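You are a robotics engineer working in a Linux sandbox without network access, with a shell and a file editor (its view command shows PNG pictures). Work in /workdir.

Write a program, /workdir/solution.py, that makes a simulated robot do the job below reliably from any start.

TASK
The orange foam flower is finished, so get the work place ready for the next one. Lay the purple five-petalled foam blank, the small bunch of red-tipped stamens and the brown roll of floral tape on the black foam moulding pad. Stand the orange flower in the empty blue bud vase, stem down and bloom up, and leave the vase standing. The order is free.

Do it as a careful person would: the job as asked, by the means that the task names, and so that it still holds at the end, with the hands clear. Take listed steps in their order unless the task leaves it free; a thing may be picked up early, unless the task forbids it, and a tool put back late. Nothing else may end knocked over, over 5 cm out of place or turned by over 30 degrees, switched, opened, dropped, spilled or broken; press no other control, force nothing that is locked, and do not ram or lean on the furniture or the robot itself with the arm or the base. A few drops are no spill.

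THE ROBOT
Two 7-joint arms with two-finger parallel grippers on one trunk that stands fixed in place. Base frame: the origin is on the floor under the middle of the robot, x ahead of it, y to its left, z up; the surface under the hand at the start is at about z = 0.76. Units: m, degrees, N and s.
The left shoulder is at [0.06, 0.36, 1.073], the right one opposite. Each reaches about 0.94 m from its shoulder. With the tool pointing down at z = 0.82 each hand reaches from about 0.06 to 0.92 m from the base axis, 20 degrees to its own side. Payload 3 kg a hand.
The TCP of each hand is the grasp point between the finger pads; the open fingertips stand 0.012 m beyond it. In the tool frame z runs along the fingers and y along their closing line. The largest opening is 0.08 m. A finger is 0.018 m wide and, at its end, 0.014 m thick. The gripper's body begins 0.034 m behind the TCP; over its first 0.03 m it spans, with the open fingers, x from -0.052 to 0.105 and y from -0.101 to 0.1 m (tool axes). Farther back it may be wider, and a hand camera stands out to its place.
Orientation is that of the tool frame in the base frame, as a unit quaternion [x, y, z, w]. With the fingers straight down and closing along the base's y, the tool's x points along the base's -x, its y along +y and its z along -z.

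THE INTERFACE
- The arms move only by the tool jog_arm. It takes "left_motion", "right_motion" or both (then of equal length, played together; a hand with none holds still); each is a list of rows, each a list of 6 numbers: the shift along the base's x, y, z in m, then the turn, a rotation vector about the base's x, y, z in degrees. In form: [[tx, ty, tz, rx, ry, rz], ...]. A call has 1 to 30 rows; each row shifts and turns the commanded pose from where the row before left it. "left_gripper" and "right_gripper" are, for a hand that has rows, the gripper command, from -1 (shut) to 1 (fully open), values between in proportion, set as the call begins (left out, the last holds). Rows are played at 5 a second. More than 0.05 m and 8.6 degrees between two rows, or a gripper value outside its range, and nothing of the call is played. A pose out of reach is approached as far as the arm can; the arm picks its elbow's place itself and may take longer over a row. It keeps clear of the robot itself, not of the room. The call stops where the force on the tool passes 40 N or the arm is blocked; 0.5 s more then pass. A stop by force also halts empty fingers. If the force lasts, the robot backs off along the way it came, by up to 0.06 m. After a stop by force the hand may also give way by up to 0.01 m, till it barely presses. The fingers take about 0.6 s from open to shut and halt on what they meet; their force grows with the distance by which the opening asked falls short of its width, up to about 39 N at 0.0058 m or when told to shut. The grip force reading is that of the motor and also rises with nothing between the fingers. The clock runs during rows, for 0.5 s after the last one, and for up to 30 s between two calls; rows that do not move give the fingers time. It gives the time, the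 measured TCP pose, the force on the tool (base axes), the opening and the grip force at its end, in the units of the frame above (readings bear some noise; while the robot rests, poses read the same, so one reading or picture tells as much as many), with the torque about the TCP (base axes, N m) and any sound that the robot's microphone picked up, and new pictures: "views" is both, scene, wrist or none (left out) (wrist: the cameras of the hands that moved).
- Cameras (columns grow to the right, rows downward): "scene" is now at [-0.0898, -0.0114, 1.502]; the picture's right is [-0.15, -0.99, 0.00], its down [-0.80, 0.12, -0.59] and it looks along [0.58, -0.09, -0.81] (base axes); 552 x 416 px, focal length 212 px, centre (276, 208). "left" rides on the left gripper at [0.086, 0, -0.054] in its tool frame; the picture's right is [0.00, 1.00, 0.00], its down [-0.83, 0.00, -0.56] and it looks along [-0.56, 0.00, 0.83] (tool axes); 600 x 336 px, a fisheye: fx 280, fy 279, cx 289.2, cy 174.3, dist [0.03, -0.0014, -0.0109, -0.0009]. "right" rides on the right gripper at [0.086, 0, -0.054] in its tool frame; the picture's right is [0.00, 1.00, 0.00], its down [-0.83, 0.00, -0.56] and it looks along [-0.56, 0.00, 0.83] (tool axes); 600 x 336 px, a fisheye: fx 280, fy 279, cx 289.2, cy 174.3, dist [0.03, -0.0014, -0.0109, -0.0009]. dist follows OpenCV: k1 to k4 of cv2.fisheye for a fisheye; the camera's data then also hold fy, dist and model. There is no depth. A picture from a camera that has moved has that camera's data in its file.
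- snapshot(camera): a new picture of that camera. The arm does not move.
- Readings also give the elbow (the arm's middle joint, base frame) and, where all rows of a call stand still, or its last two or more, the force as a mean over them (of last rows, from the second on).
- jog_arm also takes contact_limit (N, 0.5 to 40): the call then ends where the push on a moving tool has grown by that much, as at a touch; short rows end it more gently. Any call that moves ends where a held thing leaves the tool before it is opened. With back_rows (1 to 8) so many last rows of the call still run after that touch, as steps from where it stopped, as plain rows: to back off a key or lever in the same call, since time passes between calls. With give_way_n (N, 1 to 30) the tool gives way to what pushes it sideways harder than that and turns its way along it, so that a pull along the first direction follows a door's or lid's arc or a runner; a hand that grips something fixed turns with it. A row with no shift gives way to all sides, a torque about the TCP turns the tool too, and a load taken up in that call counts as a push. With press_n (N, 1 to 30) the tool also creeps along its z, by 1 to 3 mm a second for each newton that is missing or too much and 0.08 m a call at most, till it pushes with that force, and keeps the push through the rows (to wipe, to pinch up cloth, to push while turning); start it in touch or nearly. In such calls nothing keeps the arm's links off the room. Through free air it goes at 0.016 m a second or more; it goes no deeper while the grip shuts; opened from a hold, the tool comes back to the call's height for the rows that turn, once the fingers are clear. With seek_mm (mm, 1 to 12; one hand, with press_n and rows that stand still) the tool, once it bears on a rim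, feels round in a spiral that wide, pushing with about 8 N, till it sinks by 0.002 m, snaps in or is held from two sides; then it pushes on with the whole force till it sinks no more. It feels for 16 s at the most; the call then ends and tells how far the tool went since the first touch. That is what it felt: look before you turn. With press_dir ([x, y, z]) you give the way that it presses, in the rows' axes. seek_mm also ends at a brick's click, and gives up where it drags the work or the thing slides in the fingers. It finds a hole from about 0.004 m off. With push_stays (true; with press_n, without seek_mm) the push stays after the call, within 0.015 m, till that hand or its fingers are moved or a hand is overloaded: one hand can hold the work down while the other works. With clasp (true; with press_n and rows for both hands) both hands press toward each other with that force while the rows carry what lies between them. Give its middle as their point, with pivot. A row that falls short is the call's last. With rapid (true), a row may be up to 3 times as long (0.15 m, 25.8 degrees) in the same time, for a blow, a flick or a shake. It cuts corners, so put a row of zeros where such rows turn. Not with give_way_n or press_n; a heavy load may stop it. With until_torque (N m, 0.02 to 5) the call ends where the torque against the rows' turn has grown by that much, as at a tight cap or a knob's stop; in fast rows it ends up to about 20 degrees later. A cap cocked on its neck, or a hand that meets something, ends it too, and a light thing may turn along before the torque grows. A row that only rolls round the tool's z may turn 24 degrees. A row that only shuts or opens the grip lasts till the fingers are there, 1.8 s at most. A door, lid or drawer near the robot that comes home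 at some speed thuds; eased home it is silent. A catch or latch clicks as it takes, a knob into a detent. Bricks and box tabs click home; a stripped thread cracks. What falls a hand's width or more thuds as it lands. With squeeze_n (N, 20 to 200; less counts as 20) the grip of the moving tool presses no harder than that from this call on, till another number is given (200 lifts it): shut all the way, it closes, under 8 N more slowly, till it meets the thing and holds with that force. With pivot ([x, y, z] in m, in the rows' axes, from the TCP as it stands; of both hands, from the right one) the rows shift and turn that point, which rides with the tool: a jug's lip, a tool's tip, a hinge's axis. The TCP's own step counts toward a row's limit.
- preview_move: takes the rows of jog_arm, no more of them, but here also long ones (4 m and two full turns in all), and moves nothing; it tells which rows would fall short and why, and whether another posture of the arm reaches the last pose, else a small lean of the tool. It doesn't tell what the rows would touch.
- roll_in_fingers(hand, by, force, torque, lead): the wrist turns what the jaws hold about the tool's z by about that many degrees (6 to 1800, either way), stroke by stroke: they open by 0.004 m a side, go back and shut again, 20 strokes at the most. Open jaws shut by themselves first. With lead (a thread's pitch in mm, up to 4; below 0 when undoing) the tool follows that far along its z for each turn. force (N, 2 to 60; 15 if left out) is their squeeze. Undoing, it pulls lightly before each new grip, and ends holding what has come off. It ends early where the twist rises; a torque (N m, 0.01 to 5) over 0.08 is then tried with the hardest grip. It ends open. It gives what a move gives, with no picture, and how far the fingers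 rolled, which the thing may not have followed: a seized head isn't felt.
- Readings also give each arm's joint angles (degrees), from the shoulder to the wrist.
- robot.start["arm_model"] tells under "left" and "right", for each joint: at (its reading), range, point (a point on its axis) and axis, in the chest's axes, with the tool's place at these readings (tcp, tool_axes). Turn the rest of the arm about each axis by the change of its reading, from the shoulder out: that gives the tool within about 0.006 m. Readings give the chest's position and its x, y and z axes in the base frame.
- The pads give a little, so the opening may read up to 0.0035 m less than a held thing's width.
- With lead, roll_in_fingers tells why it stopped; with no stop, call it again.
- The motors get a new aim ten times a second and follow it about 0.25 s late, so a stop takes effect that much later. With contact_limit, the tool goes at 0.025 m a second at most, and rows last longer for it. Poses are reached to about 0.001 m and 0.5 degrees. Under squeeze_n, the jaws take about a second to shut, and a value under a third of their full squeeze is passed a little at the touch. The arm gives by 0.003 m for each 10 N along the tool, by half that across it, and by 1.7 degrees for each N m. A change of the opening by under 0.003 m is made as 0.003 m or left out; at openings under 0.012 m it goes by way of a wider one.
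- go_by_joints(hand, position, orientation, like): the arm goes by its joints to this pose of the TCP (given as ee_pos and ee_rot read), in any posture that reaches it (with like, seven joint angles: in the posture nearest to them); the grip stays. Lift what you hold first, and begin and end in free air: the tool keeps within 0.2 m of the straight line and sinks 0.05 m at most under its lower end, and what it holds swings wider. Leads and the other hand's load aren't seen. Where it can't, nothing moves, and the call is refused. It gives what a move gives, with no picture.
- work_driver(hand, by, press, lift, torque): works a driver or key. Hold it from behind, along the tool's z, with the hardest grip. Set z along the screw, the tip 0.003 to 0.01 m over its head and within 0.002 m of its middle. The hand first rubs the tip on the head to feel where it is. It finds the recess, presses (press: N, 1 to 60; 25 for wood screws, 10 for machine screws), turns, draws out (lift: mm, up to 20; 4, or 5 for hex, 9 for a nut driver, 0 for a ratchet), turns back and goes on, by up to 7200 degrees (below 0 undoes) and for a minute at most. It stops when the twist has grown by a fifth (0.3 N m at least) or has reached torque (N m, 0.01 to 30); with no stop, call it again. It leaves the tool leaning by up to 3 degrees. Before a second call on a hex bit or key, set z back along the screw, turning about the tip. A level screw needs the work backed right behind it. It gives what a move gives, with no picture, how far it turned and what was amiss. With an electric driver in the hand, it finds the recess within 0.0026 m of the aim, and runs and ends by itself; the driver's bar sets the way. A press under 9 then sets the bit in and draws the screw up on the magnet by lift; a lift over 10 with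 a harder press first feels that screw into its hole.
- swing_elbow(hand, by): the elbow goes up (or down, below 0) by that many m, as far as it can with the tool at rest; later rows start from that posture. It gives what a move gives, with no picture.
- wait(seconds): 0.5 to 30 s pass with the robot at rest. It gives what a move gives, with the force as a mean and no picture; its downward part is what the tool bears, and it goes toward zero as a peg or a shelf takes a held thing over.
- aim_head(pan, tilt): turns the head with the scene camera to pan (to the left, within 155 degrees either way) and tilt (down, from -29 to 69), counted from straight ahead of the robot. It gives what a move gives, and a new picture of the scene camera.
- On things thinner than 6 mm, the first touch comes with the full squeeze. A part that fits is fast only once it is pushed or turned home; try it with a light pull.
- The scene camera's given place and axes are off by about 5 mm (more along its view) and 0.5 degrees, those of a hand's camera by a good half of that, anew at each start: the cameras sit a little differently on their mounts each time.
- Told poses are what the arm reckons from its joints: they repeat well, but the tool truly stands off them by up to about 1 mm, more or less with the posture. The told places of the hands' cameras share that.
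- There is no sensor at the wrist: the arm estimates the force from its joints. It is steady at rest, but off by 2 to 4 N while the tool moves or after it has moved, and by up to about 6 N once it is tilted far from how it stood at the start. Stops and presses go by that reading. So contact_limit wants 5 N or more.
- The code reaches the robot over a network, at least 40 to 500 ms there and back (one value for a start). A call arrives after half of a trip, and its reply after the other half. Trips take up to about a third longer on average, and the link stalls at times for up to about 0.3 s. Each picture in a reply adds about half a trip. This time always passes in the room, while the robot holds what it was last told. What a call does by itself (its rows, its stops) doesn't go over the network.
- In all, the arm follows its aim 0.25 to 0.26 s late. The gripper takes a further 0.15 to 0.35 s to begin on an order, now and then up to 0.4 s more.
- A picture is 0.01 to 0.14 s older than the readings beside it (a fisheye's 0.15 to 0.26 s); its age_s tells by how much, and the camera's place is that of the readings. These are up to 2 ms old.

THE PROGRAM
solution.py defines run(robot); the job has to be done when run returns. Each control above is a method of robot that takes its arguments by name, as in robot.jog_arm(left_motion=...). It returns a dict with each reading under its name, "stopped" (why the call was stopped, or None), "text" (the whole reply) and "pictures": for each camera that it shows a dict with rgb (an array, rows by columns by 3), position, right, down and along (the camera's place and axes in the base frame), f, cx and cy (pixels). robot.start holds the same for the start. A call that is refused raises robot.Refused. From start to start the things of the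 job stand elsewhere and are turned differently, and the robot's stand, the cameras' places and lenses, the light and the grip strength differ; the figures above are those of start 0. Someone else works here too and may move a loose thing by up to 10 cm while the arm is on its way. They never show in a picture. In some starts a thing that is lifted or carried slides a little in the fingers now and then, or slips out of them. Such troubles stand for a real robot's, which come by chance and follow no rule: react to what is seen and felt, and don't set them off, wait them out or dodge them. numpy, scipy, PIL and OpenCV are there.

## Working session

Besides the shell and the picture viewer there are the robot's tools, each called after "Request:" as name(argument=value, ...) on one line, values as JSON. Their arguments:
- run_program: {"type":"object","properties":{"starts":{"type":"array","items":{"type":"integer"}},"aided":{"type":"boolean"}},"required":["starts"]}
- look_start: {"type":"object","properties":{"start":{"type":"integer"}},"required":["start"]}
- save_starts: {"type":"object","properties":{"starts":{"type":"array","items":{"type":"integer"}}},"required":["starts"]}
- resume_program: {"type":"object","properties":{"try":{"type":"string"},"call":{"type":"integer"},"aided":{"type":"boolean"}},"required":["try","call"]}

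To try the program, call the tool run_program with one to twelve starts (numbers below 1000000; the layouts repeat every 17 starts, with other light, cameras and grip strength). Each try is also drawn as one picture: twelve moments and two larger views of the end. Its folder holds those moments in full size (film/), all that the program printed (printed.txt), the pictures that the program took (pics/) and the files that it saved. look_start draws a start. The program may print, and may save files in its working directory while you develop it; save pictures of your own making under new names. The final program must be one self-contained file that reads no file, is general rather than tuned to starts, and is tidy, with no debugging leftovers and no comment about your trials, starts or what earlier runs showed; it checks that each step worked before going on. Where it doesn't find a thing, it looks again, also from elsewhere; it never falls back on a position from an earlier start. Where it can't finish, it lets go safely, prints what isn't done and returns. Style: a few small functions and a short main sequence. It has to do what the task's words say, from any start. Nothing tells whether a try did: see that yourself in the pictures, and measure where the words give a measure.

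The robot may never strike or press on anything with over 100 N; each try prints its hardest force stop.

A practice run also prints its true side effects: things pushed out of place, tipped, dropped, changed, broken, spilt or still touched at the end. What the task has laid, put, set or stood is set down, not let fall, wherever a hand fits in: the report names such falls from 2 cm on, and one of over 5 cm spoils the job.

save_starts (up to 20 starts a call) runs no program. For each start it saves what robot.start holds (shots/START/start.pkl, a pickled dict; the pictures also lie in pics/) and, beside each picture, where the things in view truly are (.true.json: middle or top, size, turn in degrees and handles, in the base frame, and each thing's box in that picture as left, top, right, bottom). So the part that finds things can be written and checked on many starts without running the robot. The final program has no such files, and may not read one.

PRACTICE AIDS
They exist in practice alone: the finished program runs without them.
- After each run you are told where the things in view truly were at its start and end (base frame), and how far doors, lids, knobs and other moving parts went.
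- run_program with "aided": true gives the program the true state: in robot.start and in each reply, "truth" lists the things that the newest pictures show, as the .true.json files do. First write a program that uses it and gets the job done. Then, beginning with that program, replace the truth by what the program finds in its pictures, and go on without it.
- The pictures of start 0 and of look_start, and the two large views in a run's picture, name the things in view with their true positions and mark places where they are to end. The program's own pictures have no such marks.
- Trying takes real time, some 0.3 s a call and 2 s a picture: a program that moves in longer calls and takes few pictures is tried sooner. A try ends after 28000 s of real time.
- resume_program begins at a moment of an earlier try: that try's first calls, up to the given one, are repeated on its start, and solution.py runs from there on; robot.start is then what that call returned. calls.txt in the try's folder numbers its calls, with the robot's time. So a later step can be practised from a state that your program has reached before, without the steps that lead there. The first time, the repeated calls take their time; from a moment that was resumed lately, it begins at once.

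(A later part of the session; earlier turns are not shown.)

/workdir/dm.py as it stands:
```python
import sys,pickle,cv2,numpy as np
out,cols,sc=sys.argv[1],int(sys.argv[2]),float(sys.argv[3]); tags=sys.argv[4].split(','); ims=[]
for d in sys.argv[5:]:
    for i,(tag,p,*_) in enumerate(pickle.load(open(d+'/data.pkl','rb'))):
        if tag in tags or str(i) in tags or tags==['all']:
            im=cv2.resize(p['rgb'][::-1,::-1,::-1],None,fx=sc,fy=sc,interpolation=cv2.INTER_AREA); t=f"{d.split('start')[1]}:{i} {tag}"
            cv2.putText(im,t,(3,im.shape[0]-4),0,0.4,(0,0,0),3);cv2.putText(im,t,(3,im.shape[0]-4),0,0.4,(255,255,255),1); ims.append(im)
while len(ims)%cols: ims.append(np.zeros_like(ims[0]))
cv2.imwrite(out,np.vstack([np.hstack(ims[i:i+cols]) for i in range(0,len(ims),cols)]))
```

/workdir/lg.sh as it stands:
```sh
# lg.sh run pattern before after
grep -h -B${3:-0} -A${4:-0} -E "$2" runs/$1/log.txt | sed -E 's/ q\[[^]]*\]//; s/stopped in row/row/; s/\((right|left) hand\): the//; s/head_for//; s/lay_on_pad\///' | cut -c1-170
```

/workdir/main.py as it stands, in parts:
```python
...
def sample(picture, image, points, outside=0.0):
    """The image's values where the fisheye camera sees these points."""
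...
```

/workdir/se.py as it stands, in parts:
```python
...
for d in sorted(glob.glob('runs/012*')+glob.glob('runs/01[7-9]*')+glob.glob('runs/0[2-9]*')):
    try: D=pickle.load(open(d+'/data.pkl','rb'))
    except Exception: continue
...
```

```bash
cd /workdir && sh lg.sh 017_start52 "." | awk '/left the tool/{f=1} f' | grep -vE "park|view_pad/|   (pad|standing|tape)|PIC.*view_pad" | head -75 | cut -c1-125
```

```text
126 r move/ [0.5971, -0.0233, 0.8096] a[-43.   0.] F[-1.3, -0.5, -0.8] o0.021 0.8 STOP row 2  held thing left the tool; the c
128 r put_back/let_go/stay [0.5971, -0.0232, 0.8097] a[-43.   0.] F[-1.2, -0.2, -0.4] o0.0359 0.1  
   blank on the pad [0.8502, -0.1208, 0.0] 0.59
   stamens [0.6916, -0.103, 162.4479] 0.42
143 r find/ [0.7034, -0.0561, 1.0295] a[-0.  0.] F[-1.4, 1.4, -0.1] o0.0798 0.0  
145 r find/ [0.4946, -0.136, 1.0199] a[  0. -12.] F[-1.6, 0.3, 1.4] o0.0798 0.1  
PIC 19 find
   stamens [0.576, -0.0223, 15.75] 0.84
147 r find/move/ [0.5939, -0.0174, 1.0199] a[16. -0.] F[-1.5, 0.0, 0.7] o0.0798 0.0  
149 r hover_over/move/ [0.5948, -0.0164, 0.8704] a[16. -0.] F[-1.2, -0.1, 0.8] o0.0428 0.0  
PIC 20 hover_over
   stamens [0.5772, -0.022, 16.875] 0.97
150 r move/ [0.5952, -0.017, 0.809] a[17.  0.] F[-0.8, 0.4, -1.0] o0.0428 0.0  
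152 r touch/ [0.5953, -0.0169, 0.7772] a[17. -0.] F[-1.8, -0.8, 1.2] o0.0428 0.1  
155 r touch/ [0.5953, -0.017, 0.7723] a[17.  0.] F[-1.0, -0.1, 0.7] o0.0428 0.0 STOP row 7  force on the tool changed by as m
157 r grip/stay [0.5954, -0.0169, 0.7723] a[17.  0.] F[-1.2, -0.4, 0.4] o0.0266 19.3  
158 r move/ [0.5953, -0.0169, 0.8094] a[16. -0.] F[-1.0, -0.7, 0.0] o0.0266 19.3  
159 r move/ [0.6423, -0.112, 0.8097] a[6. 0.] F[-0.8, 0.9, 1.0] o0.0266 19.9  
161 r move/ [0.7934, -0.114, 0.8111] a[6. 0.] F[-0.7, -1.0, -0.3] o0.0266 19.5  
PIC 21 lay_on_pad
163 r move/ [0.7923, -0.1119, 0.7906] a[6. 0.] F[-0.9, 0.8, -0.1] o0.0266 19.0  
164 r run/ [0.7932, -0.1136, 0.7825] a[6. 0.] F[-0.4, 0.2, -0.7] o0.0266 19.7  
166 r let_go/stay [0.7931, -0.1136, 0.7824] a[6. 0.] F[-0.4, 0.3, -0.6] o0.0358 0.1  
167 r move/ [0.7931, -0.1133, 0.8298] a[6. 0.] F[-1.3, 0.5, 0.9] o0.0358 0.1  
   blank on the pad [0.6655, -0.0707, 0.0] 0.63
   stamens [0.7752, -0.1151, 10.8983] 0.96
186 r find/ [0.7044, -0.0549, 1.0304] a[ 0. -0.] F[-0.8, -0.4, -0.4] o0.08 0.1  
188 r find/ [0.4946, -0.1365, 1.0193] a[ -0. -12.] F[-0.6, -0.3, -0.1] o0.08 0.1  
PIC 24 find
190 r find/move/ [0.4111, -0.1258, 1.0192] a[ 0. -0.] F[-0.9, 0.0, 0.2] o0.08 0.2  
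191 r hover_over/move/ [0.409, -0.1255, 0.8712] a[0. 0.] F[-1.5, 0.2, 1.4] o0.0304 0.1  
PIC 25 hover_over
193 r move/ [0.4121, -0.1259, 0.8095] a[0. 0.] F[-0.8, 0.3, -0.9] o0.0304 0.0  
195 r touch/ [0.4121, -0.1262, 0.7758] a[0. 0.] F[-0.7, 1.2, 0.8] o0.0304 0.1  
197 r touch/ [0.4117, -0.1255, 0.7721] a[0. 0.] F[-0.6, 0.1, 0.6] o0.0304 0.0 STOP row 6  force on the tool changed by as muc
199 r grip/stay [0.4116, -0.1256, 0.7721] a[0. 0.] F[-0.5, 0.2, 0.4] o0.0083 24.8  
200 r move/ [0.4126, -0.1257, 0.81] a[0. 0.] F[-2.1, 0.1, -1.2] o0.0083 24.8  
202 r move/ [0.6391, -0.0908, 0.81] a[6. 0.] F[-0.6, -0.2, -0.2] o0.0082 25.2  
204 r move/ [0.7882, -0.0916, 0.8104] a[6. 0.] F[-0.6, -0.3, -0.2] o0.0082 24.3  
PIC 26 lay_on_pad
205 r move/ [0.7895, -0.091, 0.791] a[6. 0.] F[-1.7, 0.2, 1.1] o0.0082 25.2  
207 r run/ [0.7893, -0.091, 0.7835] a[6. 0.] F[-1.0, -1.5, 2.1] o0.0082 25.5  
208 r let_go/stay [0.7889, -0.0908, 0.782] a[6. 0.] F[-1.1, -0.8, -0.6] o0.0182 0.0  
210 r move/ [0.7891, -0.0908, 0.8296] a[6. 0.] F[0.3, 0.6, 1.2] o0.0182 0.0  
   blank on the pad [0.8426, -0.0956, 0.0] 0.77
   stamens [0.6954, 0.0486, 167.5125] 0.44
   vase [0.7145, 0.1385, 0.0] 0.94
233 l stand_flower/find/ [0.4198, 0.45, 1.05] a[-0.  0.] F[0.6, 2.1, -0.7] o0.08 0.1  
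236 l stand_flower/find/ [0.4873, 0.1062, 1.0204] a[  0. -12.] F[0.7, 1.9, -0.1] o0.08 0.1  
PIC 29 find
   flower [0.6162, 0.1287, -0.325] 0.93
239 l find/move/ [0.6161, 0.1278, 1.0208] a[-0. -0.] F[1.2, 1.7, -0.5] o0.08 0.1  
240 l hover_over/move/ [0.6155, 0.1283, 0.9402] a[-0.  0.] F[-2.3, 1.0, 0.0] o0.04 0.0  
PIC 30 hover_over
   flower [0.6185, 0.1274, -1.3417] 0.89
242 l stand_flower/move/ [0.619, 0.1267, 0.8304] a[-1.  0.] F[-0.6, 0.3, 1.7] o0.04 0.1  
245 l run/stand_flower/ [0.6185, 0.1283, 0.7803] a[-1.  0.] F[0.3, 1.6, 2.2] o0.04 0.0  
247 l stand_flower/grip/stay [0.6185, 0.1283, 0.7804] a[-1.  0.] F[0.4, 1.4, 2.5] o0.0013 25.2  
249 l stand_flower/move/ [0.5885, 0.1274, 0.8203] a[-1.  0.] F[1.6, 4.2, -0.2] o0.0013 25.0  
251 l stand_flower/move/ [0.5885, 0.1568, 0.9294] a[-40.  40.] F[1.0, 1.5, 1.4] o0.0013 24.9  
254 l stand_flower/move/ [0.6182, 0.1876, 1.0225] a[-80.  82.] F[0.2, 0.8, 0.5] o0.0013 24.2  
255 l stand_flower/move/ [0.7144, 0.1387, 1.0217] a[-80.  82.] F[-1.9, 1.4, 0.8] o0.0013 24.8  
257 r stand_flower/move/ [0.4498, -0.2496, 1.0803] a[30. 25.] F[-1.3, 0.3, -1.4] o0.08 0.0  
259 r side_views/move/ [0.6684, -0.0341, 1.0636] a[75. 25.] F[-0.1, -0.3, -0.2] o0.08 0.0  
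PIC 31 side_views
262 r side_views/move/ [0.5601, 0.0482, 1.064] a[30. 25.] F[0.4, 0.9, -2.3] o0.08 0.0  
PIC 32 side_views
   vase [0.7165, 0.1341, 0.0] 0.95
   stem_end [-0.0021  0.0094 -0.125 ] grip [0.7144 0.1387 1.0217]
263 l thread_stem/move/ [0.7142, 0.1381, 1.0215] a[-80.  82.] F[0.8, 0.6, 1.6] o0.0013 25.5  
264 l thread_stem/move/ [0.7173, 0.1341, 1.0213] a[-80.  87.] F[0.0, 2.3, -0.5] o0.0013 24.4  
266 r side_views/move/ [0.6693, -0.0382, 1.0655] a[75. 25.] F[-0.4, -0.4, 0.0] o0.08 0.0  
PIC 33 side_views
269 r side_views/move/ [0.5616, 0.0436, 1.064] a[30. 25.] F[-0.3, -0.4, -1.9] o0.08 0.1  
PIC 34 side_views
```

```bash
cd /workdir && cat > padm.py <<'E'
# padm.py cols rundirs... : top-down rectified crop of the pad from each close view_pad picture
import sys,pickle,cv2,numpy as np,main as M
ims=[]
for d in sys.argv[2:]:
    last=d.endswith('!'); d=d.rstrip('!')
    D=pickle.load(open(d+'/data.pkl','rb')); sel=[i for i,x in enumerate(D) if x[0]=='view_pad' and (i+1==len(D) or D[i+1][0]!='view_pad')]
    for i in (sel[-1:] if last else sel):
        p=D[i][1]; c=D[i][3]+[0.05,0,0]
        X,Y=np.meshgrid(np.linspace(.11,-.11,170),np.linspace(.15,-.15,232),indexing='ij')
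        P=np.stack([X+c[0],Y+c[1],0*X+.768],-1)
        im=np.stack([M.sample(p,p['rgb'][...,k].astype(float),P) for k in(2,1,0)],-1).astype(np.uint8).copy()
        t=f"{d.split('start')[1]}:{i}"; cv2.putText(im,t,(3,166),0,0.4,(0,0,0),3);cv2.putText(im,t,(3,166),0,0.4,(255,255,255),1); ims.append(im)
cols=int(sys.argv[1])
while len(ims)%cols: ims.append(np.zeros_like(ims[0]))
cv2.imwrite('v/a.png',np.vstack([np.hstack(ims[i:i+cols]) for i in range(0,len(ims),cols)]))
E
python3 padm.py 6 runs/017_start52 runs/017_start44 runs/017_start59! runs/017_start48! runs/017_start43! runs/017_start62!; grep -h "blank on the pad" runs/017_start*/log.txt | awk '{print $NF}' | tr '\n' ' '; sh lg.sh 017_start52 "." | head -62 | grep -vE "park|view_pad/|   (pad|standing|tape)|PIC.*view_pad" | cut -c1-125
```

```text
0.39 1.00 1.00 1.00 1.00 1.00 1.00 0.00 0.98 0.98 0.98 0.98 0.99 0.99 0.98 0.50 0.99 0.99 0.99 0.99 0.67 0.67 0.58 0.59 0.63 0.77 0.54 0.56 0.60 0.55 0.61 0.62 0.59 0.57 0.62 0.56 1.00 1.00 1.00 1.00 0.29 1.00 1.00 1.00 1.00 0.99    blank on the pad [0.847, -0.1013, 0.0] 0.67
   stamens [0.8235, -0.1247, 4.6875] 0.44
17 r find/ [0.7046, -0.0541, 1.0297] a[ 0. -0.] F[-1.0, 0.6, 0.0] o0.08 0.1  
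18 r find/ [0.4948, -0.1355, 1.0197] a[ -0. -12.] F[-0.5, 1.0, 1.3] o0.08 0.1  
PIC 2 find
   purple blank [0.5479, -0.1513, 6.79] 1.00
20 r find/move/ [0.5476, -0.1505, 1.0204] a[-0. -0.] F[-1.1, -0.7, 0.8] o0.08 0.1  
22 r hover_over/move/ [0.5479, -0.1514, 0.8694] a[-0.  0.] F[-0.5, -0.1, -0.2] o0.0182 0.1  
PIC 3 hover_over
   purple blank [0.5497, -0.1501, 5.462] 1.00
23 r move/ [0.5498, -0.1499, 0.8103] a[0. 0.] F[-1.4, -0.5, 0.3] o0.0182 0.0  
25 r touch/ [0.5496, -0.1501, 0.7769] a[0. 0.] F[-1.3, -0.7, 0.6] o0.0182 0.1  
27 r touch/ [0.5502, -0.15, 0.7735] a[0. 0.] F[-0.9, 0.7, 1.1] o0.0182 0.1 STOP row 6  force on the tool changed by as much a
28 r run/stay [0.5505, -0.1498, 0.7734] a[0. 0.] F[-1.5, -0.5, 7.2] o0.0182 0.0  
35 r grip/stay [0.5505, -0.1495, 0.7735] a[0. 0.] F[-2.3, -0.5, 6.2] o0.0024 12.5  
36 r move/ [0.549, -0.1509, 0.8076] a[0. 0.] F[-0.5, 0.1, 0.4] o0.0024 12.6  
37 r move/ [0.5757, -0.0752, 0.8097] a[5. 0.] F[-0.8, 0.8, -0.1] o0.0024 12.3  
39 r move/ [0.7249, -0.0762, 0.81] a[5. 0.] F[-1.3, -0.2, -0.3] o0.0024 12.6  
PIC 4 lay_on_pad
40 r move/ [0.7255, -0.0751, 0.7915] a[5. 0.] F[0.0, 0.1, -0.2] o0.0024 12.2  
42 r let_go/stay [0.7254, -0.0751, 0.7914] a[5. 0.] F[-0.1, 0.1, -0.1] o0.0284 0.2  
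44 r move/ [0.7255, -0.0763, 0.8299] a[5. 0.] F[-1.3, -0.5, 0.2] o0.0284 0.1  
   blank on the pad [0.8468, -0.1104, 0.0] 0.67
   stamens [0.6789, -0.0139, 161.9] 0.43
59 r find/ [0.7046, -0.0552, 1.0297] a[-0.  0.] F[-0.8, 0.0, -0.6] o0.0794 0.1  
61 r find/ [0.4924, -0.1368, 1.0203] a[ -0. -12.] F[-0.5, 0.0, 1.4] o0.0794 0.0  
PIC 7 find
   purple blank [0.688, -0.0821, 23.0375] 0.12
62 r find/ [0.4917, -0.1367, 1.0207] a[ -0. -12.] F[-0.8, 0.0, 1.3] o0.0794 0.0  
65 r find/ [0.4931, -0.3862, 1.0196] a[  0. -12.] F[-1.3, 0.0, 0.4] o0.0794 0.1  
PIC 8 find
   purple blank [0.6384, -0.5774, 1.5875] 0.34
66 r find/ [0.493, -0.3858, 1.0199] a[ -0. -12.] F[-1.6, 0.1, 0.9] o0.0794 0.1  
69 r find/ [0.4936, 0.0037, 1.02] a[  0. -12.] F[-1.3, -0.4, 1.0] o0.0794 0.3  
PIC 9 find
   purple blank [0.6893, -0.0792, 3.4625] 0.11
72 r find/ [0.4934, 0.0047, 1.0196] a[  0. -12.] F[-0.2, -0.1, 1.4] o0.0794 0.1  
```

View /workdir/v/a.png

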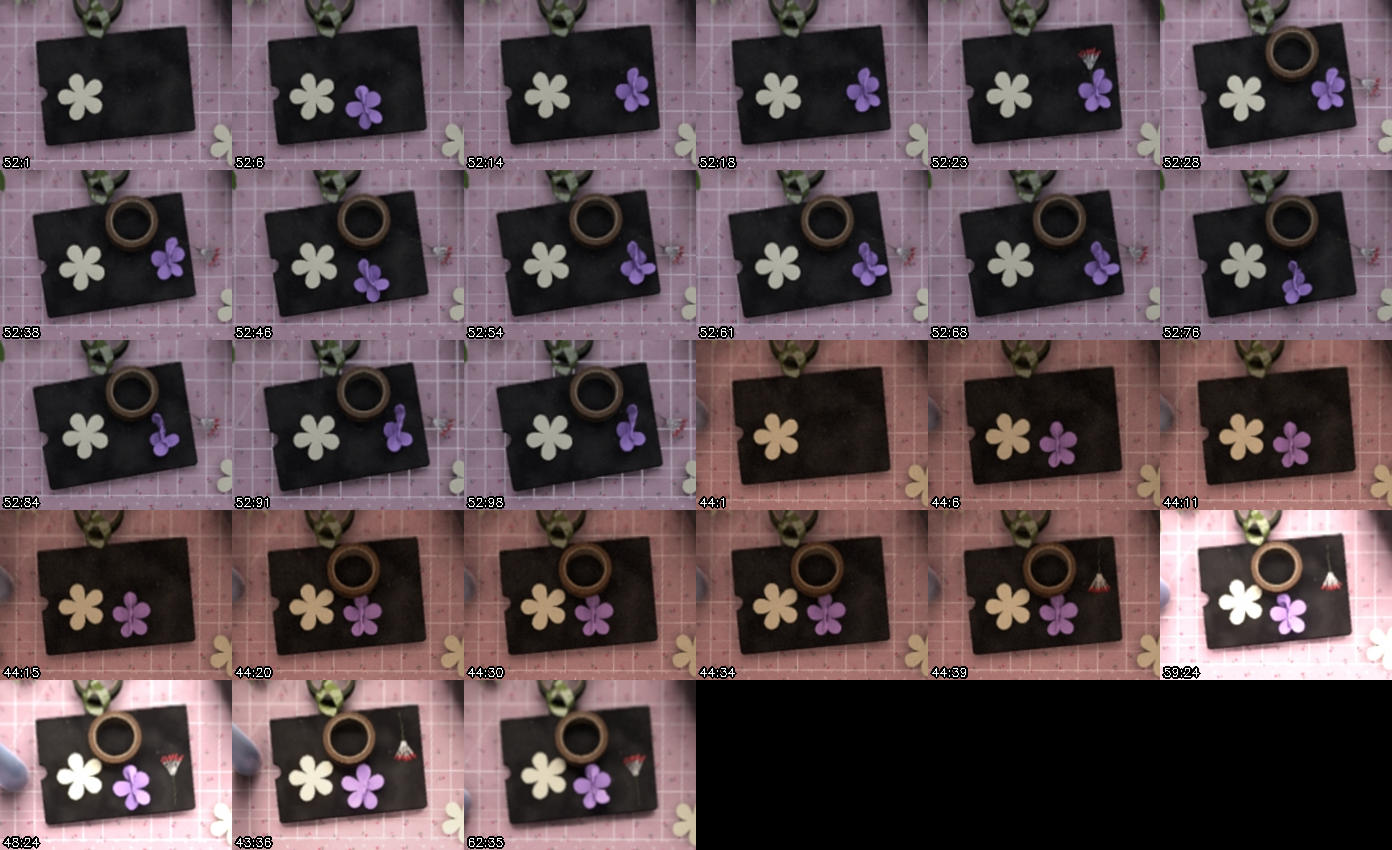

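```bash
cd /workdir && sh lg.sh 017_start44 "grip/stay" 6 1 | cut -c1-125 | sed -n 10,45p; python3 - <<'E'
import pickle,numpy as np
D=pickle.load(open('runs/017_start44/data.pkl','rb'))
for i,(tag,p,t,*r) in enumerate(D):
    if tag=='hover_over':
        for x in t or []:
            if x['name']=='stamen bunch': print(i,x['centre'],x['yaw'],x.get('tilt'),x['size'])
E
python3 dm.py v/a.png 3 0.8 hover_over runs/017_start44
```

```text
83 r hover_over/move/ [0.549, -0.3643, 0.8697] a[39. -0.] F[0.4, 0.7, 1.3] o0.0425 0.0  
PIC 9 hover_over
   stamens [0.5634, -0.3527, -141.2] 0.99
85 r move/ [0.5495, -0.3649, 0.8104] a[39.  0.] F[2.5, 1.0, -0.6] o0.0425 0.0  
88 r touch/ [0.5488, -0.3648, 0.7756] a[39. -0.] F[1.2, 0.6, -0.4] o0.0425 0.1  
90 r touch/ [0.5489, -0.3647, 0.7723] a[39. -0.] F[1.4, 0.9, -0.2] o0.0425 0.0 STOP row 6  force on the tool changed by as mu
92 r grip/stay [0.549, -0.3647, 0.7723] a[39. -0.] F[1.5, 0.9, -0.3] o0.0266 19.4  
94 r move/ [0.5481, -0.3645, 0.8096] a[39. -0.] F[1.5, 0.1, -0.5] o0.0266 19.4  
--
PIC 13 hover_over
   stamens [0.6008, -0.1748, -63.92] 0.98
130 r move/ [0.6091, -0.1918, 0.8095] a[116.  -0.] F[1.3, 0.0, 0.6] o0.0429 0.0  
133 r touch/ [0.6092, -0.1913, 0.7765] a[116.  -0.] F[1.0, 0.6, 0.7] o0.0429 0.0  
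135 r touch/ [0.6094, -0.1918, 0.7743] a[116.  -0.] F[1.3, 0.7, 1.1] o0.0429 0.0 STOP row 5  force on the tool changed by as 
136 r touch/ [0.6095, -0.1917, 0.7743] a[116.  -0.] F[1.3, 0.6, 1.0] o0.0429 0.2 STOP row 3  force on the tool changed by as 
140 r grip/stay [0.6097, -0.1916, 0.7746] a[116.  -0.] F[0.8, 0.7, 2.9] o0.0218 17.3  
142 r move/ [0.6088, -0.1917, 0.8089] a[116.  -0.] F[2.0, 1.0, -0.6] o0.0218 17.4  
--
174 r hover_over/move/ [0.4238, -0.1079, 0.8698] a[ 0. -0.] F[1.5, 0.6, 0.0] o0.0297 0.0  
PIC 17 hover_over
   tape roll [0.4235, -0.0765, 0.0] 0.93
176 r move/ [0.4234, -0.1052, 0.8106] a[-0.  0.] F[-0.1, 0.4, 0.8] o0.0297 0.1  
178 r touch/ [0.4236, -0.1052, 0.7755] a[-0.  0.] F[0.8, 1.1, 0.2] o0.0297 0.1  
181 r touch/ [0.4234, -0.1057, 0.7723] a[-0.  0.] F[0.9, 0.4, 0.5] o0.0297 0.0 STOP row 6  force on the tool changed by as mu
183 r grip/stay [0.4234, -0.1057, 0.7723] a[-0.  0.] F[1.2, 0.6, 0.4] o0.0084 24.8  
185 r move/ [0.4233, -0.1058, 0.8097] a[-0.  0.] F[1.4, 0.3, -1.6] o0.0084 25.2  
--
229 l find/move/ [0.6115, 0.1227, 1.0196] a[-1. -0.] F[-0.3, -0.1, -0.6] o0.0801 0.1  
231 l hover_over/move/ [0.6133, 0.1248, 0.9404] a[-0. -0.] F[1.0, -0.2, -1.2] o0.04 0.2  
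PIC 22 hover_over
   flower [0.6145, 0.1242, -1.45] 0.88
234 l stand_flower/move/ [0.6151, 0.1242, 0.8307] a[-1.  0.] F[0.2, -0.3, -0.7] o0.04 0.0  
237 l run/stand_flower/ [0.6147, 0.1245, 0.7813] a[-1.  0.] F[-0.6, -1.9, -0.5] o0.04 0.1  
239 l stand_flower/grip/stay [0.6147, 0.1245, 0.7815] a[-1.  0.] F[-0.3, -1.8, 0.1] o0.0015 25.3  
241 l stand_flower/move/ [0.5836, 0.1246, 0.819] a[-1.  0.] F[-0.6, -1.2, -0.8] o0.0015 24.8  
--
3 [0.572, -0.348, 0.763] 128.0 2 [0.029, 0.064, 0.006]
9 [0.572, -0.348, 0.763] 128.0 2 [0.029, 0.064, 0.006]
13 [0.598, -0.165, 0.763] -156.0 2 [0.029, 0.064, 0.006]
13 [0.884, 0.037, 0.766] -90.0 0 [0.033, 0.066, 0.008]
17 [0.598, -0.164, 0.763] -153.0 2 [0.029, 0.064, 0.006]
22 [0.598, -0.164, 0.763] -153.0 2 [0.029, 0.064, 0.006]
22 [0.884, 0.037, 0.766] -90.0 0 [0.033, 0.066, 0.008]
32 [0.598, -0.164, 0.763] -153.0 2 [0.029, 0.064, 0.006]
32 [0.884, 0.037, 0.766] -90.0 0 [0.033, 0.066, 0.008]
36 [0.553, -0.176, 0.763] 62.0 2 [0.029, 0.064, 0.006]
```

View /workdir/v/a.png

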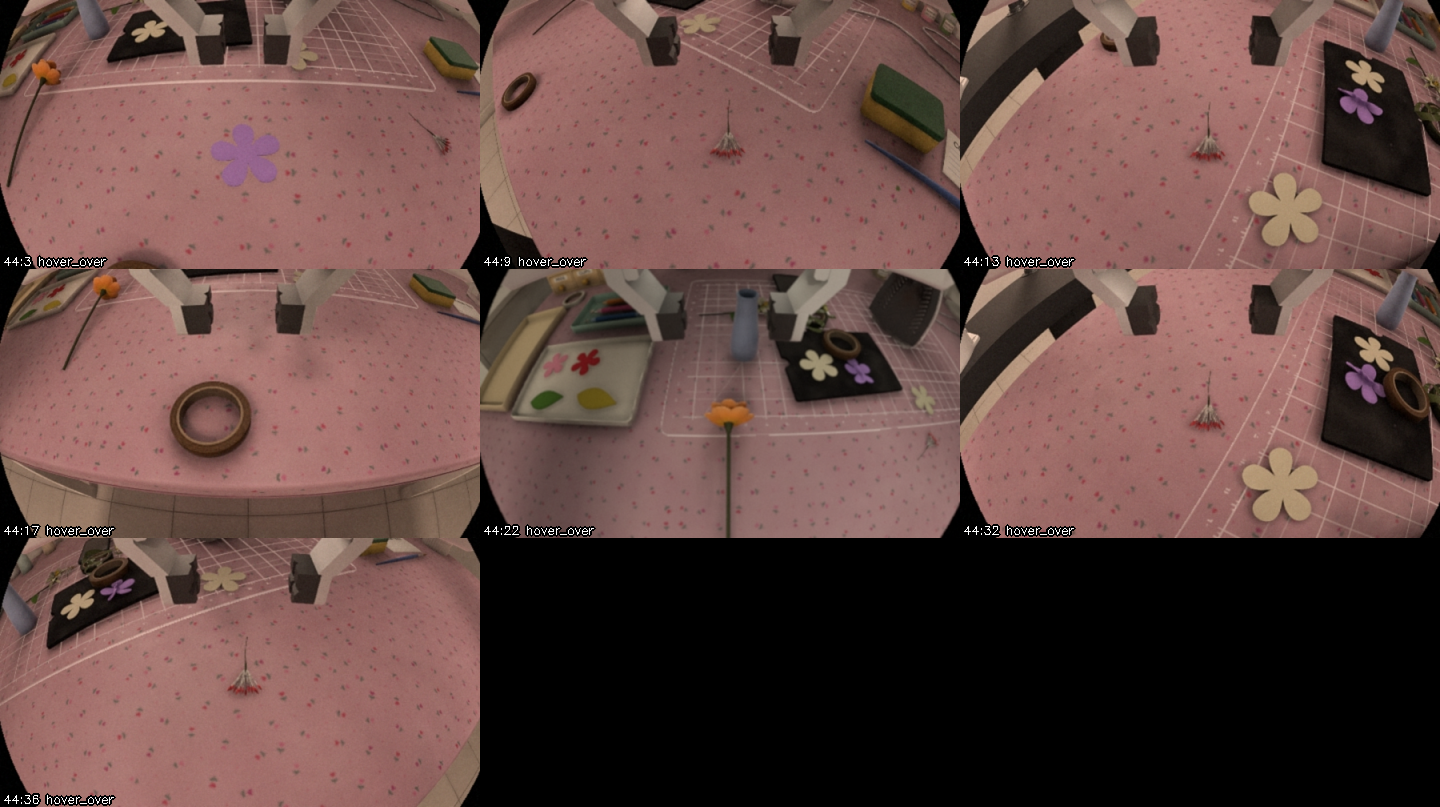

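```bash
cd /workdir && sh lg.sh 017_start44 "^PIC 13 " 0 10 | cut -c1-135 | tail -5;  sh lg.sh 017_start44 "^PIC 32 " 0 11 | cut -c1-135; for s in 59 48 62 43; do sh lg.sh 017_start$s "grip/stay" | cut -c1-110; done; sh lg.sh 012_start19 "grip/stay" | cut -c1-110;  sh lg.sh 012_start32 "grip/stay" | cut -c1-110; grep -h -i "stamen" -m12 base2.py exp.py | head; ls *.py
```

```text
140 r grip/stay [0.6097, -0.1916, 0.7746] a[116.  -0.] F[0.8, 0.7, 2.9] o0.0218 17.3  
142 r move/ [0.6088, -0.1917, 0.8089] a[116.  -0.] F[2.0, 1.0, -0.6] o0.0218 17.4  
144 r put_back/let_go/stay [0.6088, -0.1917, 0.8088] a[116.  -0.] F[2.0, 0.9, -0.5] o0.0356 0.1  
146 r run/park/ [0.6083, -0.1922, 1.0503] a[116.  -0.] F[2.0, 0.0, -0.2] o0.0356 0.1  
151 r run/park/ [0.42, -0.4, 1.0501] a[-0. -0.] F[2.2, 1.2, -0.2] o0.0801 0.1  
PIC 32 hover_over
   stamens [0.6001, -0.1734, -61.8875] 0.96
333 r move/ [0.6097, -0.1912, 0.8111] a[118.  -0.] F[1.0, 1.3, -0.5] o0.0429 0.0  
335 r touch/ [0.61, -0.191, 0.7754] a[118.   0.] F[0.5, 1.1, -0.2] o0.0429 0.0  
337 r touch/ [0.6102, -0.1909, 0.7746] a[118.   0.] F[0.6, 0.8, 0.0] o0.0429 0.0 STOP row 4  force on the tool changed by as much as wa
339 r touch/ [0.6101, -0.1909, 0.7745] a[118.   0.] F[0.9, 0.4, 0.0] o0.0429 0.1 STOP row 4  force on the tool changed by as much as wa
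341 r grip/stay [0.6102, -0.1909, 0.7745] a[118.   0.] F[0.8, 0.5, 0.0] o0.022 0.1  
343 r move/ [0.6086, -0.1903, 0.8095] a[118.  -0.] F[0.6, 0.2, -0.4] o0.022 0.1  
345 r put_back/let_go/stay [0.6087, -0.19, 0.8097] a[118.  -0.] F[0.5, 0.2, -0.3] o0.0359 0.1  
347 r run/park/ [0.6083, -0.1895, 1.05] a[118.   0.] F[1.5, 0.5, -0.9] o0.0359 0.1  
352 r run/park/ [0.4199, -0.4007, 1.0502] a[-0. -0.] F[1.3, 1.1, 1.2] o0.0796 0.0  
355 l run/park/ [0.4201, 0.4502, 1.0502] a[ 0. -0.] F[0.2, -1.8, -0.6] o0.0796 0.0  
36 r grip/stay [0.5503, -0.1985, 0.773] a[-0.  0.] F[-0.6, -1.1, 6.0] o0.0022 16.0  
--
71 r grip/stay [0.4395, -0.0583, 0.7718] a[-0.  0.] F[-0.7, -0.6, -0.4] o0.0081 39.1  
--
112 r grip/stay [0.3928, -0.2586, 0.772] a[-16.  -0.] F[-0.7, -1.2, 1.0] o0.0267 23.6  
--
156 l stand_flower/grip/stay [0.6195, 0.0755, 0.7813] a[-0.  0.] F[0.6, 1.5, 2.2] o0.0015 39.1  
28 r grip/stay [0.5009, -0.1496, 0.7737] a[0. 0.] F[-0.6, -1.5, 5.9] o0.002 42.5  
--
63 r grip/stay [0.5131, -0.1977, 0.7723] a[28.  0.] F[2.6, 0.3, -0.9] o0.0265 24.6  
--
100 r grip/stay [0.3995, -0.2483, 0.7723] a[-0. -0.] F[2.6, -1.4, 0.4] o0.0082 42.0  
--
143 l stand_flower/grip/stay [0.5678, 0.1228, 0.7821] a[-0. -0.] F[-0.3, -0.1, 2.4] o0.0014 41.6  
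26 r grip/stay [0.5981, -0.2497, 0.774] a[-0.  0.] F[-0.4, 0.4, 4.6] o0.0021 29.6  
--
64 r grip/stay [0.5892, -0.4754, 0.7724] a[-31.  -0.] F[-1.4, 0.5, -0.3] o0.0266 23.5  
--
100 r grip/stay [0.5497, -0.2082, 0.7731] a[-0.  5.] F[-0.9, -0.7, 0.2] o0.0081 39.7  
--
143 l stand_flower/grip/stay [0.6638, 0.0248, 0.7815] a[-1.  0.] F[0.5, -0.2, 0.0] o0.0014 40.4  
--
219 l stand_flower/grip/stay [0.6618, 0.0273, 0.7812] a[-0. -0.] F[0.3, -0.1, 0.9] o0.0014 39.8  
33 r grip/stay [0.5494, -0.2014, 0.7738] a[0. 0.] F[-1.2, 2.0, 5.9] o0.0017 34.7  
--
73 r grip/stay [0.5019, -0.301, 0.7725] a[ 4. -0.] F[-1.9, 0.4, 1.7] o0.0266 21.0  
--
110 r grip/stay [0.5766, -0.1848, 0.7721] a[-55.  -0.] F[-0.8, 0.8, 0.4] o0.0268 20.3  
--
155 r grip/stay [0.4413, -0.1341, 0.7724] a[ 0. -0.] F[-2.0, -0.6, 0.9] o0.0082 35.7  
--
207 l stand_flower/grip/stay [0.6149, 0.0725, 0.7802] a[-2.  0.] F[1.7, 1.6, -0.7] o0.0013 34.6  
--
293 l stand_flower/grip/stay [0.6146, 0.074, 0.7813] a[-2.  0.] F[0.1, 0.8, 1.2] o0.0013 35.0  
117 r grip/stay [0.443, -0.3641, 0.7725] a[32.  0.] F[0.7, 0.7, 0.7] o0.0266 18.0  
--
160 r grip/stay [0.4178, -0.0457, 0.7725] a[-0. -0.] F[0.4, -0.1, 0.4] o0.0081 30.1  
--
206 l stand_flower/grip/stay [0.5652, 0.2234, 0.7813] a[-2.  0.] F[-0.2, 0.4, 3.6] o0.0014 30.2  
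--
281 r grip/stay [0.5009, -0.0523, 0.7736] a[0. 0.] F[1.9, 0.9, 6.0] o0.0022 20.6  
26 r grip/stay [0.4473, -0.2003, 0.7737] a[0. 0.] F[0.3, -0.6, 6.0] o0.0023 21.7  
--
63 r grip/stay [0.4307, -0.1356, 0.7724] a[114.  -0.] F[0.1, -1.0, 1.0] o0.0266 17.6  
--
103 r grip/stay [0.3434, -0.2453, 0.7725] a[-0. -0.] F[0.4, -1.1, 0.5] o0.0084 30.4  
--
150 l stand_flower/grip/stay [0.5164, 0.074, 0.7812] a[-2.  0.] F[0.7, 0.9, 2.2] o0.0015 30.1  
base.py
base2.py
crop.py
cue.py
cue2.py
data.py
dm.py
ev.py
ev2.py
exp.py
hook.py
main.py
main_v1.py
mm.py
mont.py
padm.py
se.py
solution.py
st.py
summ.py
vis0.py
vision.py
```

```bash
cd /workdir && for d in runs/007* runs/008* runs/009* runs/010* runs/011*; do echo "== $d"; cat $d/log.txt 2>/dev/null | cut -c1-150 | head -12; done | head -120; ls runs/009_start7 runs/011_start7
```

```text
== runs/007_start12
home t3.1 [0.4499, -0.3004, 1.0001] a[0.1 0.1] F[-0.6, 1.0, -1.3] o0.0799 0.0 q[1.5, -21.4, 7.2, 152.3, 3.8, 48.8, 5.6] elbow[0.021, -0.351, 1.3969] w
0.0 0 z0.7722 o0.0004 24.8 [0.537, -0.363, 0.802] dyaw -4.0 tilt 4 -> d[-0.005  0.     0.   ] dyaw -3.0 tilt 2
0.0 1 z0.7723 o0.0004 24.2 [0.534, -0.363, 0.801] dyaw -3.0 tilt 3 -> d[-0.004  0.001  0.   ] dyaw -3.0 tilt 2
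0.005 0 z0.7726 o0.0004 24.3 [0.522, -0.359, 0.8] dyaw -3.0 tilt 2 -> d[-0.012  0.003  0.   ] dyaw -3.0 tilt 2
0.005 1 z0.7726 o0.0002 23.1 [0.512, -0.355, 0.801] dyaw 2.0 tilt 15 -> d[-0.01   0.002  0.   ] dyaw 1.0 tilt 2
0.009 0 z0.7724 o0.0022 24.9 [0.503, -0.356, 0.801] dyaw -1.0 tilt 13 -> d[-0.009  0.003  0.   ] dyaw 0.0 tilt 2
0.009 1 z0.7725 o0.0004 23.9 [0.491, -0.352, 0.798] dyaw 178.0 tilt 112 -> d[-0.011  0.002 -0.003] dyaw -178.0 tilt 176
0.013 0 z0.7723 o0.0 22.3 [0.492, -0.352, 0.798] dyaw 2.0 tilt 176 -> d[0.004 0.012 0.   ] dyaw 0.0 tilt 176
0.013 1 z0.7724 o0.0 23.1 [0.497, -0.34, 0.799] dyaw 2.0 tilt 176 -> d[0.003 0.012 0.   ] dyaw 1.0 tilt 176
0.017 0 z0.7724 o0.0 23.7 [0.499, -0.326, 0.798] dyaw -3.0 tilt 176 -> d[0.002 0.011 0.   ] dyaw -2.0 tilt 176
0.017 1 z0.7724 o0.0 24.0 [0.502, -0.316, 0.798] dyaw -2.0 tilt 177 -> d[0.003 0.014 0.   ] dyaw -2.0 tilt 176
STOP stopped in row 1 (right hand): the force on the tool passed its limit at 40 N (the readings are from after the stop); the commanded pose is now t
== runs/007_start7
home t2.6 [0.45, -0.3002, 1.0001] a[-0.1  0.1] F[-0.3, -1.5, 0.6] o0.0801 0.1 q[1.1, -21.4, 7.7, 152.3, 3.7, 48.9, 5.9] elbow[0.0208, -0.3501, 1.3968]
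STOP stopped in row 1 (right hand): the force on the tool passed its limit at 40 N (the readings are from after the stop); the commanded pose is now t
0.0 0 z0.7723 o0.0 28.5 [0.526, -0.148, 0.763] dyaw -4.0 tilt 2
0.0 1 z0.7722 o0.0 30.0 [0.541, -0.144, 0.804] dyaw 1.0 tilt 4 -> d[-0.02  -0.009  0.041] dyaw 2.0 tilt 4
0.005 0 z0.7765 o0.0 28.5 [0.505, -0.158, 0.763] dyaw 25.0 tilt 2
0.005 1 z0.7722 o0.0 29.5 [0.496, -0.16, 0.763] dyaw -1.0 tilt 2
0.009 0 z0.7722 o0.0 35.8 [0.511, -0.163, 0.803] dyaw -6.0 tilt 10 -> d[-0.017  0.001  0.   ] dyaw -23.0 tilt 2
0.009 1 z0.7722 o0.0 36.0 [0.497, -0.156, 0.801] dyaw -5.0 tilt 3 -> d[-0.013  0.005  0.   ] dyaw -13.0 tilt 2
0.013 0 z0.7724 o0.0 36.9 [0.478, -0.144, 0.8] dyaw -3.0 tilt 3 -> d[-0.018  0.01   0.   ] dyaw -3.0 tilt 2
0.013 1 z0.7723 o0.0 36.3 [0.464, -0.137, 0.8] dyaw -2.0 tilt 8 -> d[-0.048 -0.004 -0.763] dyaw 152.0 tilt 176
0.017 0 z0.7722 o0.0 28.4 [0.4, -0.148, 0.0] dyaw 0.0 tilt 176
0.017 1 z0.7722 o0.0 28.4 [0.4, -0.148, 0.0] dyaw 0.0 tilt 176
== runs/008_start15
ask.6 0.008 z0.7723 0.7724 Fz-0.2 o0.002 41.9 up 0.801 tilt 3 -> d[ 0.    -0.004] z0.8 dyaw 3.0 tilt 4
ask.6 0.011 z0.7723 0.7723 Fz0.0 o0.002 42.2 up 0.801 tilt 2 -> d[ 0.001 -0.001] z0.763 dyaw 4.0 tilt 2
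ask.6 0.010 z0.7725 0.7726 Fz0.8 o0.0 40.3 up 0.801 tilt 3 -> d[-0.001 -0.001] z0.763 dyaw -1.0 tilt 2
ask.6 0.005 z0.7725 0.7725 Fz1.2 o0.0 38.2 up 0.803 tilt 2 -> d[0.    0.005] z0.763 dyaw 3.0 tilt 2
ask.6 0.007 z0.7725 0.7732 Fz2.4 o0.002 41.8 up 0.802 tilt 21 -> d[-0.001 -0.005] z0.801 dyaw 2.0 tilt 21
ask1.2 0.008 z0.7724 0.7727 Fz1.5 o0.002 41.8 up 0.802 tilt 18 -> d[ 0.002 -0.001] z0.763 dyaw 5.0 tilt 2
ask1.2 0.006 z0.7725 0.7725 Fz-0.6 o0.002 42.6 up 0.802 tilt 2 -> d[ 0.001 -0.002] z0.763 dyaw -3.0 tilt 2
ask1.2 0.007 z0.7724 0.7724 Fz0.5 o0.0 38.8 up 0.803 tilt 3 -> d[0.001 0.002] z0.763 dyaw 0.0 tilt 2
ask1.2 0.011 z0.7722 0.7722 Fz0.9 o0.0 42.7 up 0.804 tilt 5 -> d[ 0.002 -0.003] z0.763 dyaw -17.0 tilt 2
ask1.2 0.007 z0.7722 0.7722 Fz1.0 o0.002 42.1 up 0.802 tilt 4 -> d[ 0.001 -0.001] z0.763 dyaw 3.0 tilt 2
sq20 0.008 z0.7724 0.7725 Fz0.5 o0.0 40.6 up 0.8 tilt 2 -> d[ 0.001 -0.001] z0.763 dyaw -8.0 tilt 2
sq20 0.010 z0.7724 0.7724 Fz-0.2 o0.0 41.8 up 0.802 tilt 5 -> d[0. 0.] z0.763 dyaw -1.0 tilt 2
== runs/008_start7
ask.6 0.008 z0.7721 0.7721 Fz1.1 o0.0 37.1 up 0.801 tilt 3 -> d[0.001 0.001] z0.763 dyaw 1.0 tilt 2
ask.6 0.011 z0.7722 0.7723 Fz-0.6 o0.0 37.6 up 0.802 tilt 2 -> d[0. 0.] z0.763 dyaw 0.0 tilt 2
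ask.6 0.010 z0.772 0.772 Fz2.8 o0.0 36.1 up 0.803 tilt 6 -> d[-0.004 -0.003] z0.763 dyaw 23.0 tilt 2
ask.6 0.005 z0.7722 0.7722 Fz2.2 o0.0 36.7 up 0.801 tilt 1 -> d[0. 0.] z0.763 dyaw 0.0 tilt 2
ask.6 0.007 z0.7723 0.7742 Fz4.6 o0.0 28.6 up 0.763 tilt 2
ask1.2 0.008 z0.7723 0.773 Fz1.4 o0.0 28.6 up 0.763 tilt 2
ask1.2 0.006 z0.7722 0.7727 Fz1.1 o0.0 36.2 up 0.801 tilt 3 -> d[0. 0.] z0.763 dyaw 0.0 tilt 2
ask1.2 0.007 z0.7723 0.7723 Fz2.2 o0.0021 37.2 up 0.802 tilt 1 -> d[-0.002 -0.001] z0.763 dyaw 0.0 tilt 2
ask1.2 0.011 z0.7724 0.7724 Fz2.3 o0.0 36.2 up 0.801 tilt 3 -> d[0.001 0.   ] z0.763 dyaw 0.0 tilt 2
STOP stopped in row 2 (right hand): the held thing left the tool; the commanded pose is now the measured one
ask1.2 0.007 z0.7721 0.7725 Fz2.8 o0.0 28.4 up 0.763 tilt 2
STOP stopped in row 2 (right hand): the held thing left the tool; the commanded pose is now the measured one
== runs/009_start12
touch -0.002 toward z0.7723 0.7723 Fz0.4 o0.0004 24.7 up 0.8 tilt 3 rel 0.004 -> d[ 0.    -0.001] z0.763 dyaw -1.0 tilt 2
STOP stopped in row 1 (right hand): the force on the tool passed its limit at 40 N (the readings are from after the stop); the commanded pose is now t
press -0.002 toward z0.7725 0.7723 Fz1.3 o0.011 0.1 up 0.763 tilt 2 rel 0.005
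lean -0.002 toward z0.7739 0.7756 Fz2.9 o0.0 19.6 up 0.763 tilt 2 rel 0.008
touch 0.002 toward z0.7725 0.7729 Fz2.6 o0.0 23.5 up 0.801 tilt 79 rel 0.011 -> d[ 0.    -0.005] z0.763 dyaw -33.0 tilt 2
STOP stopped in row 1 (right hand): the force on the tool passed its limit at 40 N (the readings are from after the stop); the commanded pose is now t
press 0.002 toward z0.7723 0.7746 Fz-0.4 o0.0146 0.2 up 0.763 tilt 2 rel 0.012
lean 0.002 toward z0.7738 0.7754 Fz4.4 o0.0 20.1 up 0.763 tilt 2 rel 0.020
touch 0.006 toward z0.7723 0.7742 Fz3.1 o0.0 19.8 up 0.763 tilt 2 rel 0.030
STOP stopped in row 1 (right hand): the force on the tool passed its limit at 40 N (the readings are from after the stop); the commanded pose is now t
press 0.006 toward z0.7724 0.7752 Fz5.1 o0.0236 0.0 up 0.763 tilt 2 rel 0.032
lean 0.006 toward z0.7738 0.7739 Fz0.1 o0.0 19.6 up 0.763 tilt 2 rel 0.053
== runs/009_start15
touch -0.002 away z0.7725 0.7729 Fz1.4 o0.0 37.9 up 0.8 tilt 14 rel 0.002 -> d[0.001 0.001] z0.763 dyaw 0.0 tilt 2
press -0.002 away z0.7724 0.7722 Fz13.6 o0.0 40.8 up 0.8 tilt 3 rel 0.002 -> d[ 0.001 -0.002] z0.763 dyaw -9.0 tilt 2
STOP stopped in row 1 (right hand): the force on the tool passed its limit at 40 N (the readings are from after the stop); the commanded pose is now t
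lean -0.002 away z0.7737 0.775 Fz3.7 o0.0 32.6 up 0.763 tilt 2 rel 0.008
touch 0.002 away z0.7724 0.7723 Fz-0.1 o0.0026 41.7 up 0.801 tilt 6 rel 0.001 -> d[-0.002 -0.001] z0.763 dyaw 8.0 tilt 2
STOP stopped in row 1 (right hand): the force on the tool passed its limit at 40 N (the readings are from after the stop); the commanded pose is now t
press 0.002 away z0.7724 0.773 Fz2.6 o0.0026 0.0 up 0.763 tilt 2 rel 0.005
lean 0.002 away z0.7737 0.7739 Fz1.9 o0.0 36.4 up 0.8 tilt 2 rel 0.004 -> d[-0.001 -0.002] z0.763 dyaw -1.0 tilt 2
STOP stopped in row 2 (right hand): the force on the tool passed its limit at 40 N (the readings are from after the stop); the commanded pose is now t
touch 0.006 away z0.7726 0.7731 Fz1.0 o0.0 32.6 up 0.763 tilt 2 rel 0.014
press 0.006 away z0.7725 0.7723 Fz12.3 o0.002 42.0 up 0.8 tilt 2 rel -0.004 -> d[0. 0.] z0.763 dyaw 0.0 tilt 2
STOP stopped in row 1 (right hand): the force on the tool passed its limit at 40 N (the readings are from after the stop); the commanded pose is now t
== runs/009_start3
touch -0.002 away z0.7724 0.7723 Fz1.0 o0.0 39.1 up 0.802 tilt 0 rel 0.005 -> d[ 0.001 -0.002] z0.763 dyaw -9.0 tilt 2
STOP stopped in row 1 (right hand): the force on the tool passed its limit at 40 N (the readings are from after the stop); the commanded pose is now t
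press -0.002 away z0.7721 0.7747 Fz0.2 o0.0101 0.0 up 0.763 tilt 2 rel 0.007
lean -0.002 away z0.7738 0.7738 Fz0.9 o0.0 38.1 up 0.801 tilt 16 rel 0.002 -> d[ 0.001 -0.001] z0.763 dyaw 0.0 tilt 2
touch 0.002 away z0.7722 0.7722 Fz-0.7 o0.0 40.1 up 0.801 tilt 2 rel 0.008 -> d[ 0.001 -0.001] z0.763 dyaw 0.0 tilt 2
STOP stopped in row 1 (right hand): the force on the tool passed its limit at 40 N (the readings are from after the stop); the commanded pose is now t
press 0.002 away z0.7722 0.7723 Fz1.3 o0.011 0.1 up 0.763 tilt 2 rel 0.016
lean 0.002 away z0.7737 0.7737 Fz-0.1 o0.0 31.4 up 0.763 tilt 2 rel 0.026
touch 0.006 away z0.7721 0.7721 Fz2.4 o0.0 39.0 up 0.802 tilt 6 rel 0.005 -> d[ 0.001 -0.002] z0.763 dyaw -9.0 tilt 2
STOP stopped in row 1 (right hand): the force on the tool passed its limit at 40 N (the readings are from after the stop); the commanded pose is now t
press 0.006 away z0.7723 0.7721 Fz1.4 o0.0115 0.0 up 0.763 tilt 2 rel 0.016
STOP stopped in row 1 (right hand): the force on the tool passed its limit at 40 N (the readings are from after the stop); the commanded pose is now t
== runs/009_start7
touch -0.002 toward z0.7721 0.7731 Fz2.3 o0.0 35.2 up 0.8 tilt 30 rel 0.007 -> d[ 0.    -0.001] z0.763 dyaw -1.0 tilt 2
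press -0.002 toward z0.7762 0.7722 Fz11.9 o0.0 35.8 up 0.801 tilt 10 rel 0.003 -> d[ 0.    -0.001] z0.763 dyaw 0.0 tilt 2
lean -0.002 toward z0.7738 0.7755 Fz2.1 o0.0 28.5 up 0.763 tilt 2 rel 0.006
touch 0.002 toward z0.7721 0.7734 Fz3.3 o0.0 28.5 up 0.763 tilt 2 rel 0.015
STOP stopped in row 1 (right hand): the force on the tool passed its limit at 40 N (the readings are from after the stop); the commanded pose is now t
press 0.002 toward z0.7721 0.7722 Fz5.0 o0.0109 0.1 up 0.763 tilt 2 rel 0.020
STOP stopped in row 1 (right hand): the force on the tool passed its limit at 40 N (the readings are from after the stop); the commanded pose is now t
lean 0.002 toward z0.7738 0.7758 Fz6.7 o0.0 29.0 up 0.763 tilt 2 rel 0.023
touch 0.006 toward z0.7724 0.7731 Fz2.4 o0.0 29.1 up 0.763 tilt 2 rel 0.038
STOP stopped in row 1 (right hand): the force on the tool passed its limit at 40 N (the readings are from after the stop); the commanded pose is now t
press 0.006 toward z0.7721 0.7728 Fz2.8 o0.0101 0.0 up 0.763 tilt 2 rel 0.041
lean 0.006 toward z0.7738 0.7753 Fz3.8 o0.0 28.2 up 0.763 tilt 2 rel 0.050
== runs/010_start15
touch -0.003 away z0.7725 0.7726 Fz0.9 o0.0 38.5 up 0.801 tilt 3 rel 0.003 -> d[ 0.    -0.003] z0.763 dyaw -8.0 tilt 2
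back -0.003 away z0.7725 0.7725 Fz1.1 o0.0 40.3 up 0.801 tilt 3 rel 0.002 -> d[ 0.    -0.002] z0.763 dyaw -7.0 tilt 2
touch -0.007 away z0.7725 0.7725 Fz0.4 o0.0 41.9 up 0.801 tilt 2 rel 0.007 -> d[0. 0.] z0.763 dyaw -1.0 tilt 2
back -0.007 away z0.7726 0.7727 Fz-0.5 o0.0 41.4 up 0.8 tilt 3 rel 0.006 -> d[0. 0.] z0.763 dyaw 0.0 tilt 2
touch -0.012 away z0.7725 0.7732 Fz0.7 o0.0 32.6 up 0.763 tilt 2 rel 0.007
back -0.012 away z0.7726 0.7734 Fz0.4 o0.0 32.1 up 0.763 tilt 2 rel 0.007
STOP stopped in row 1 (right hand): the force on the tool passed its limit at 40 N (the readings are from after the stop); the commanded pose is now t
touch -0.003 away z0.7725 0.7744 Fz1.2 o0.0 32.2 up 0.763 tilt 2 rel 0.007
back -0.003 away z0.7723 0.7746 Fz3.2 o0.0 32.5 up 0.763 tilt 2 rel 0.008
touch -0.007 away z0.7725 0.7725 Fz0.8 o0.0 40.1 up 0.801 tilt 3 rel 0.005 -> d[-0.001 -0.001] z0.763 dyaw -4.0 tilt 2
back -0.007 away z0.7725 0.7734 Fz0.9 o0.0 32.7 up 0.763 tilt 2 rel 0.009
touch -0.012 away z0.7725 0.7731 Fz2.2 o0.0 32.0 up 0.763 tilt 2 rel 0.009
== runs/010_start3
touch -0.003 away z0.7721 0.7729 Fz2.6 o0.0 38.4 up 0.8 tilt 7 rel 0.003 -> d[0.001 0.   ] z0.763 dyaw 0.0 tilt 2
back -0.003 away z0.7721 0.7721 Fz1.6 o0.0 39.0 up 0.801 tilt 2 rel 0.003 -> d[0. 0.] z0.763 dyaw 0.0 tilt 2
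runs/009_start7:
calls.txt
data.pkl
film
film.png
log.txt
pics
printed.txt
solution.py

runs/011_start7:
calls.txt
data.pkl
film
film.png
log.txt
pics
printed.txt
solution.py
```

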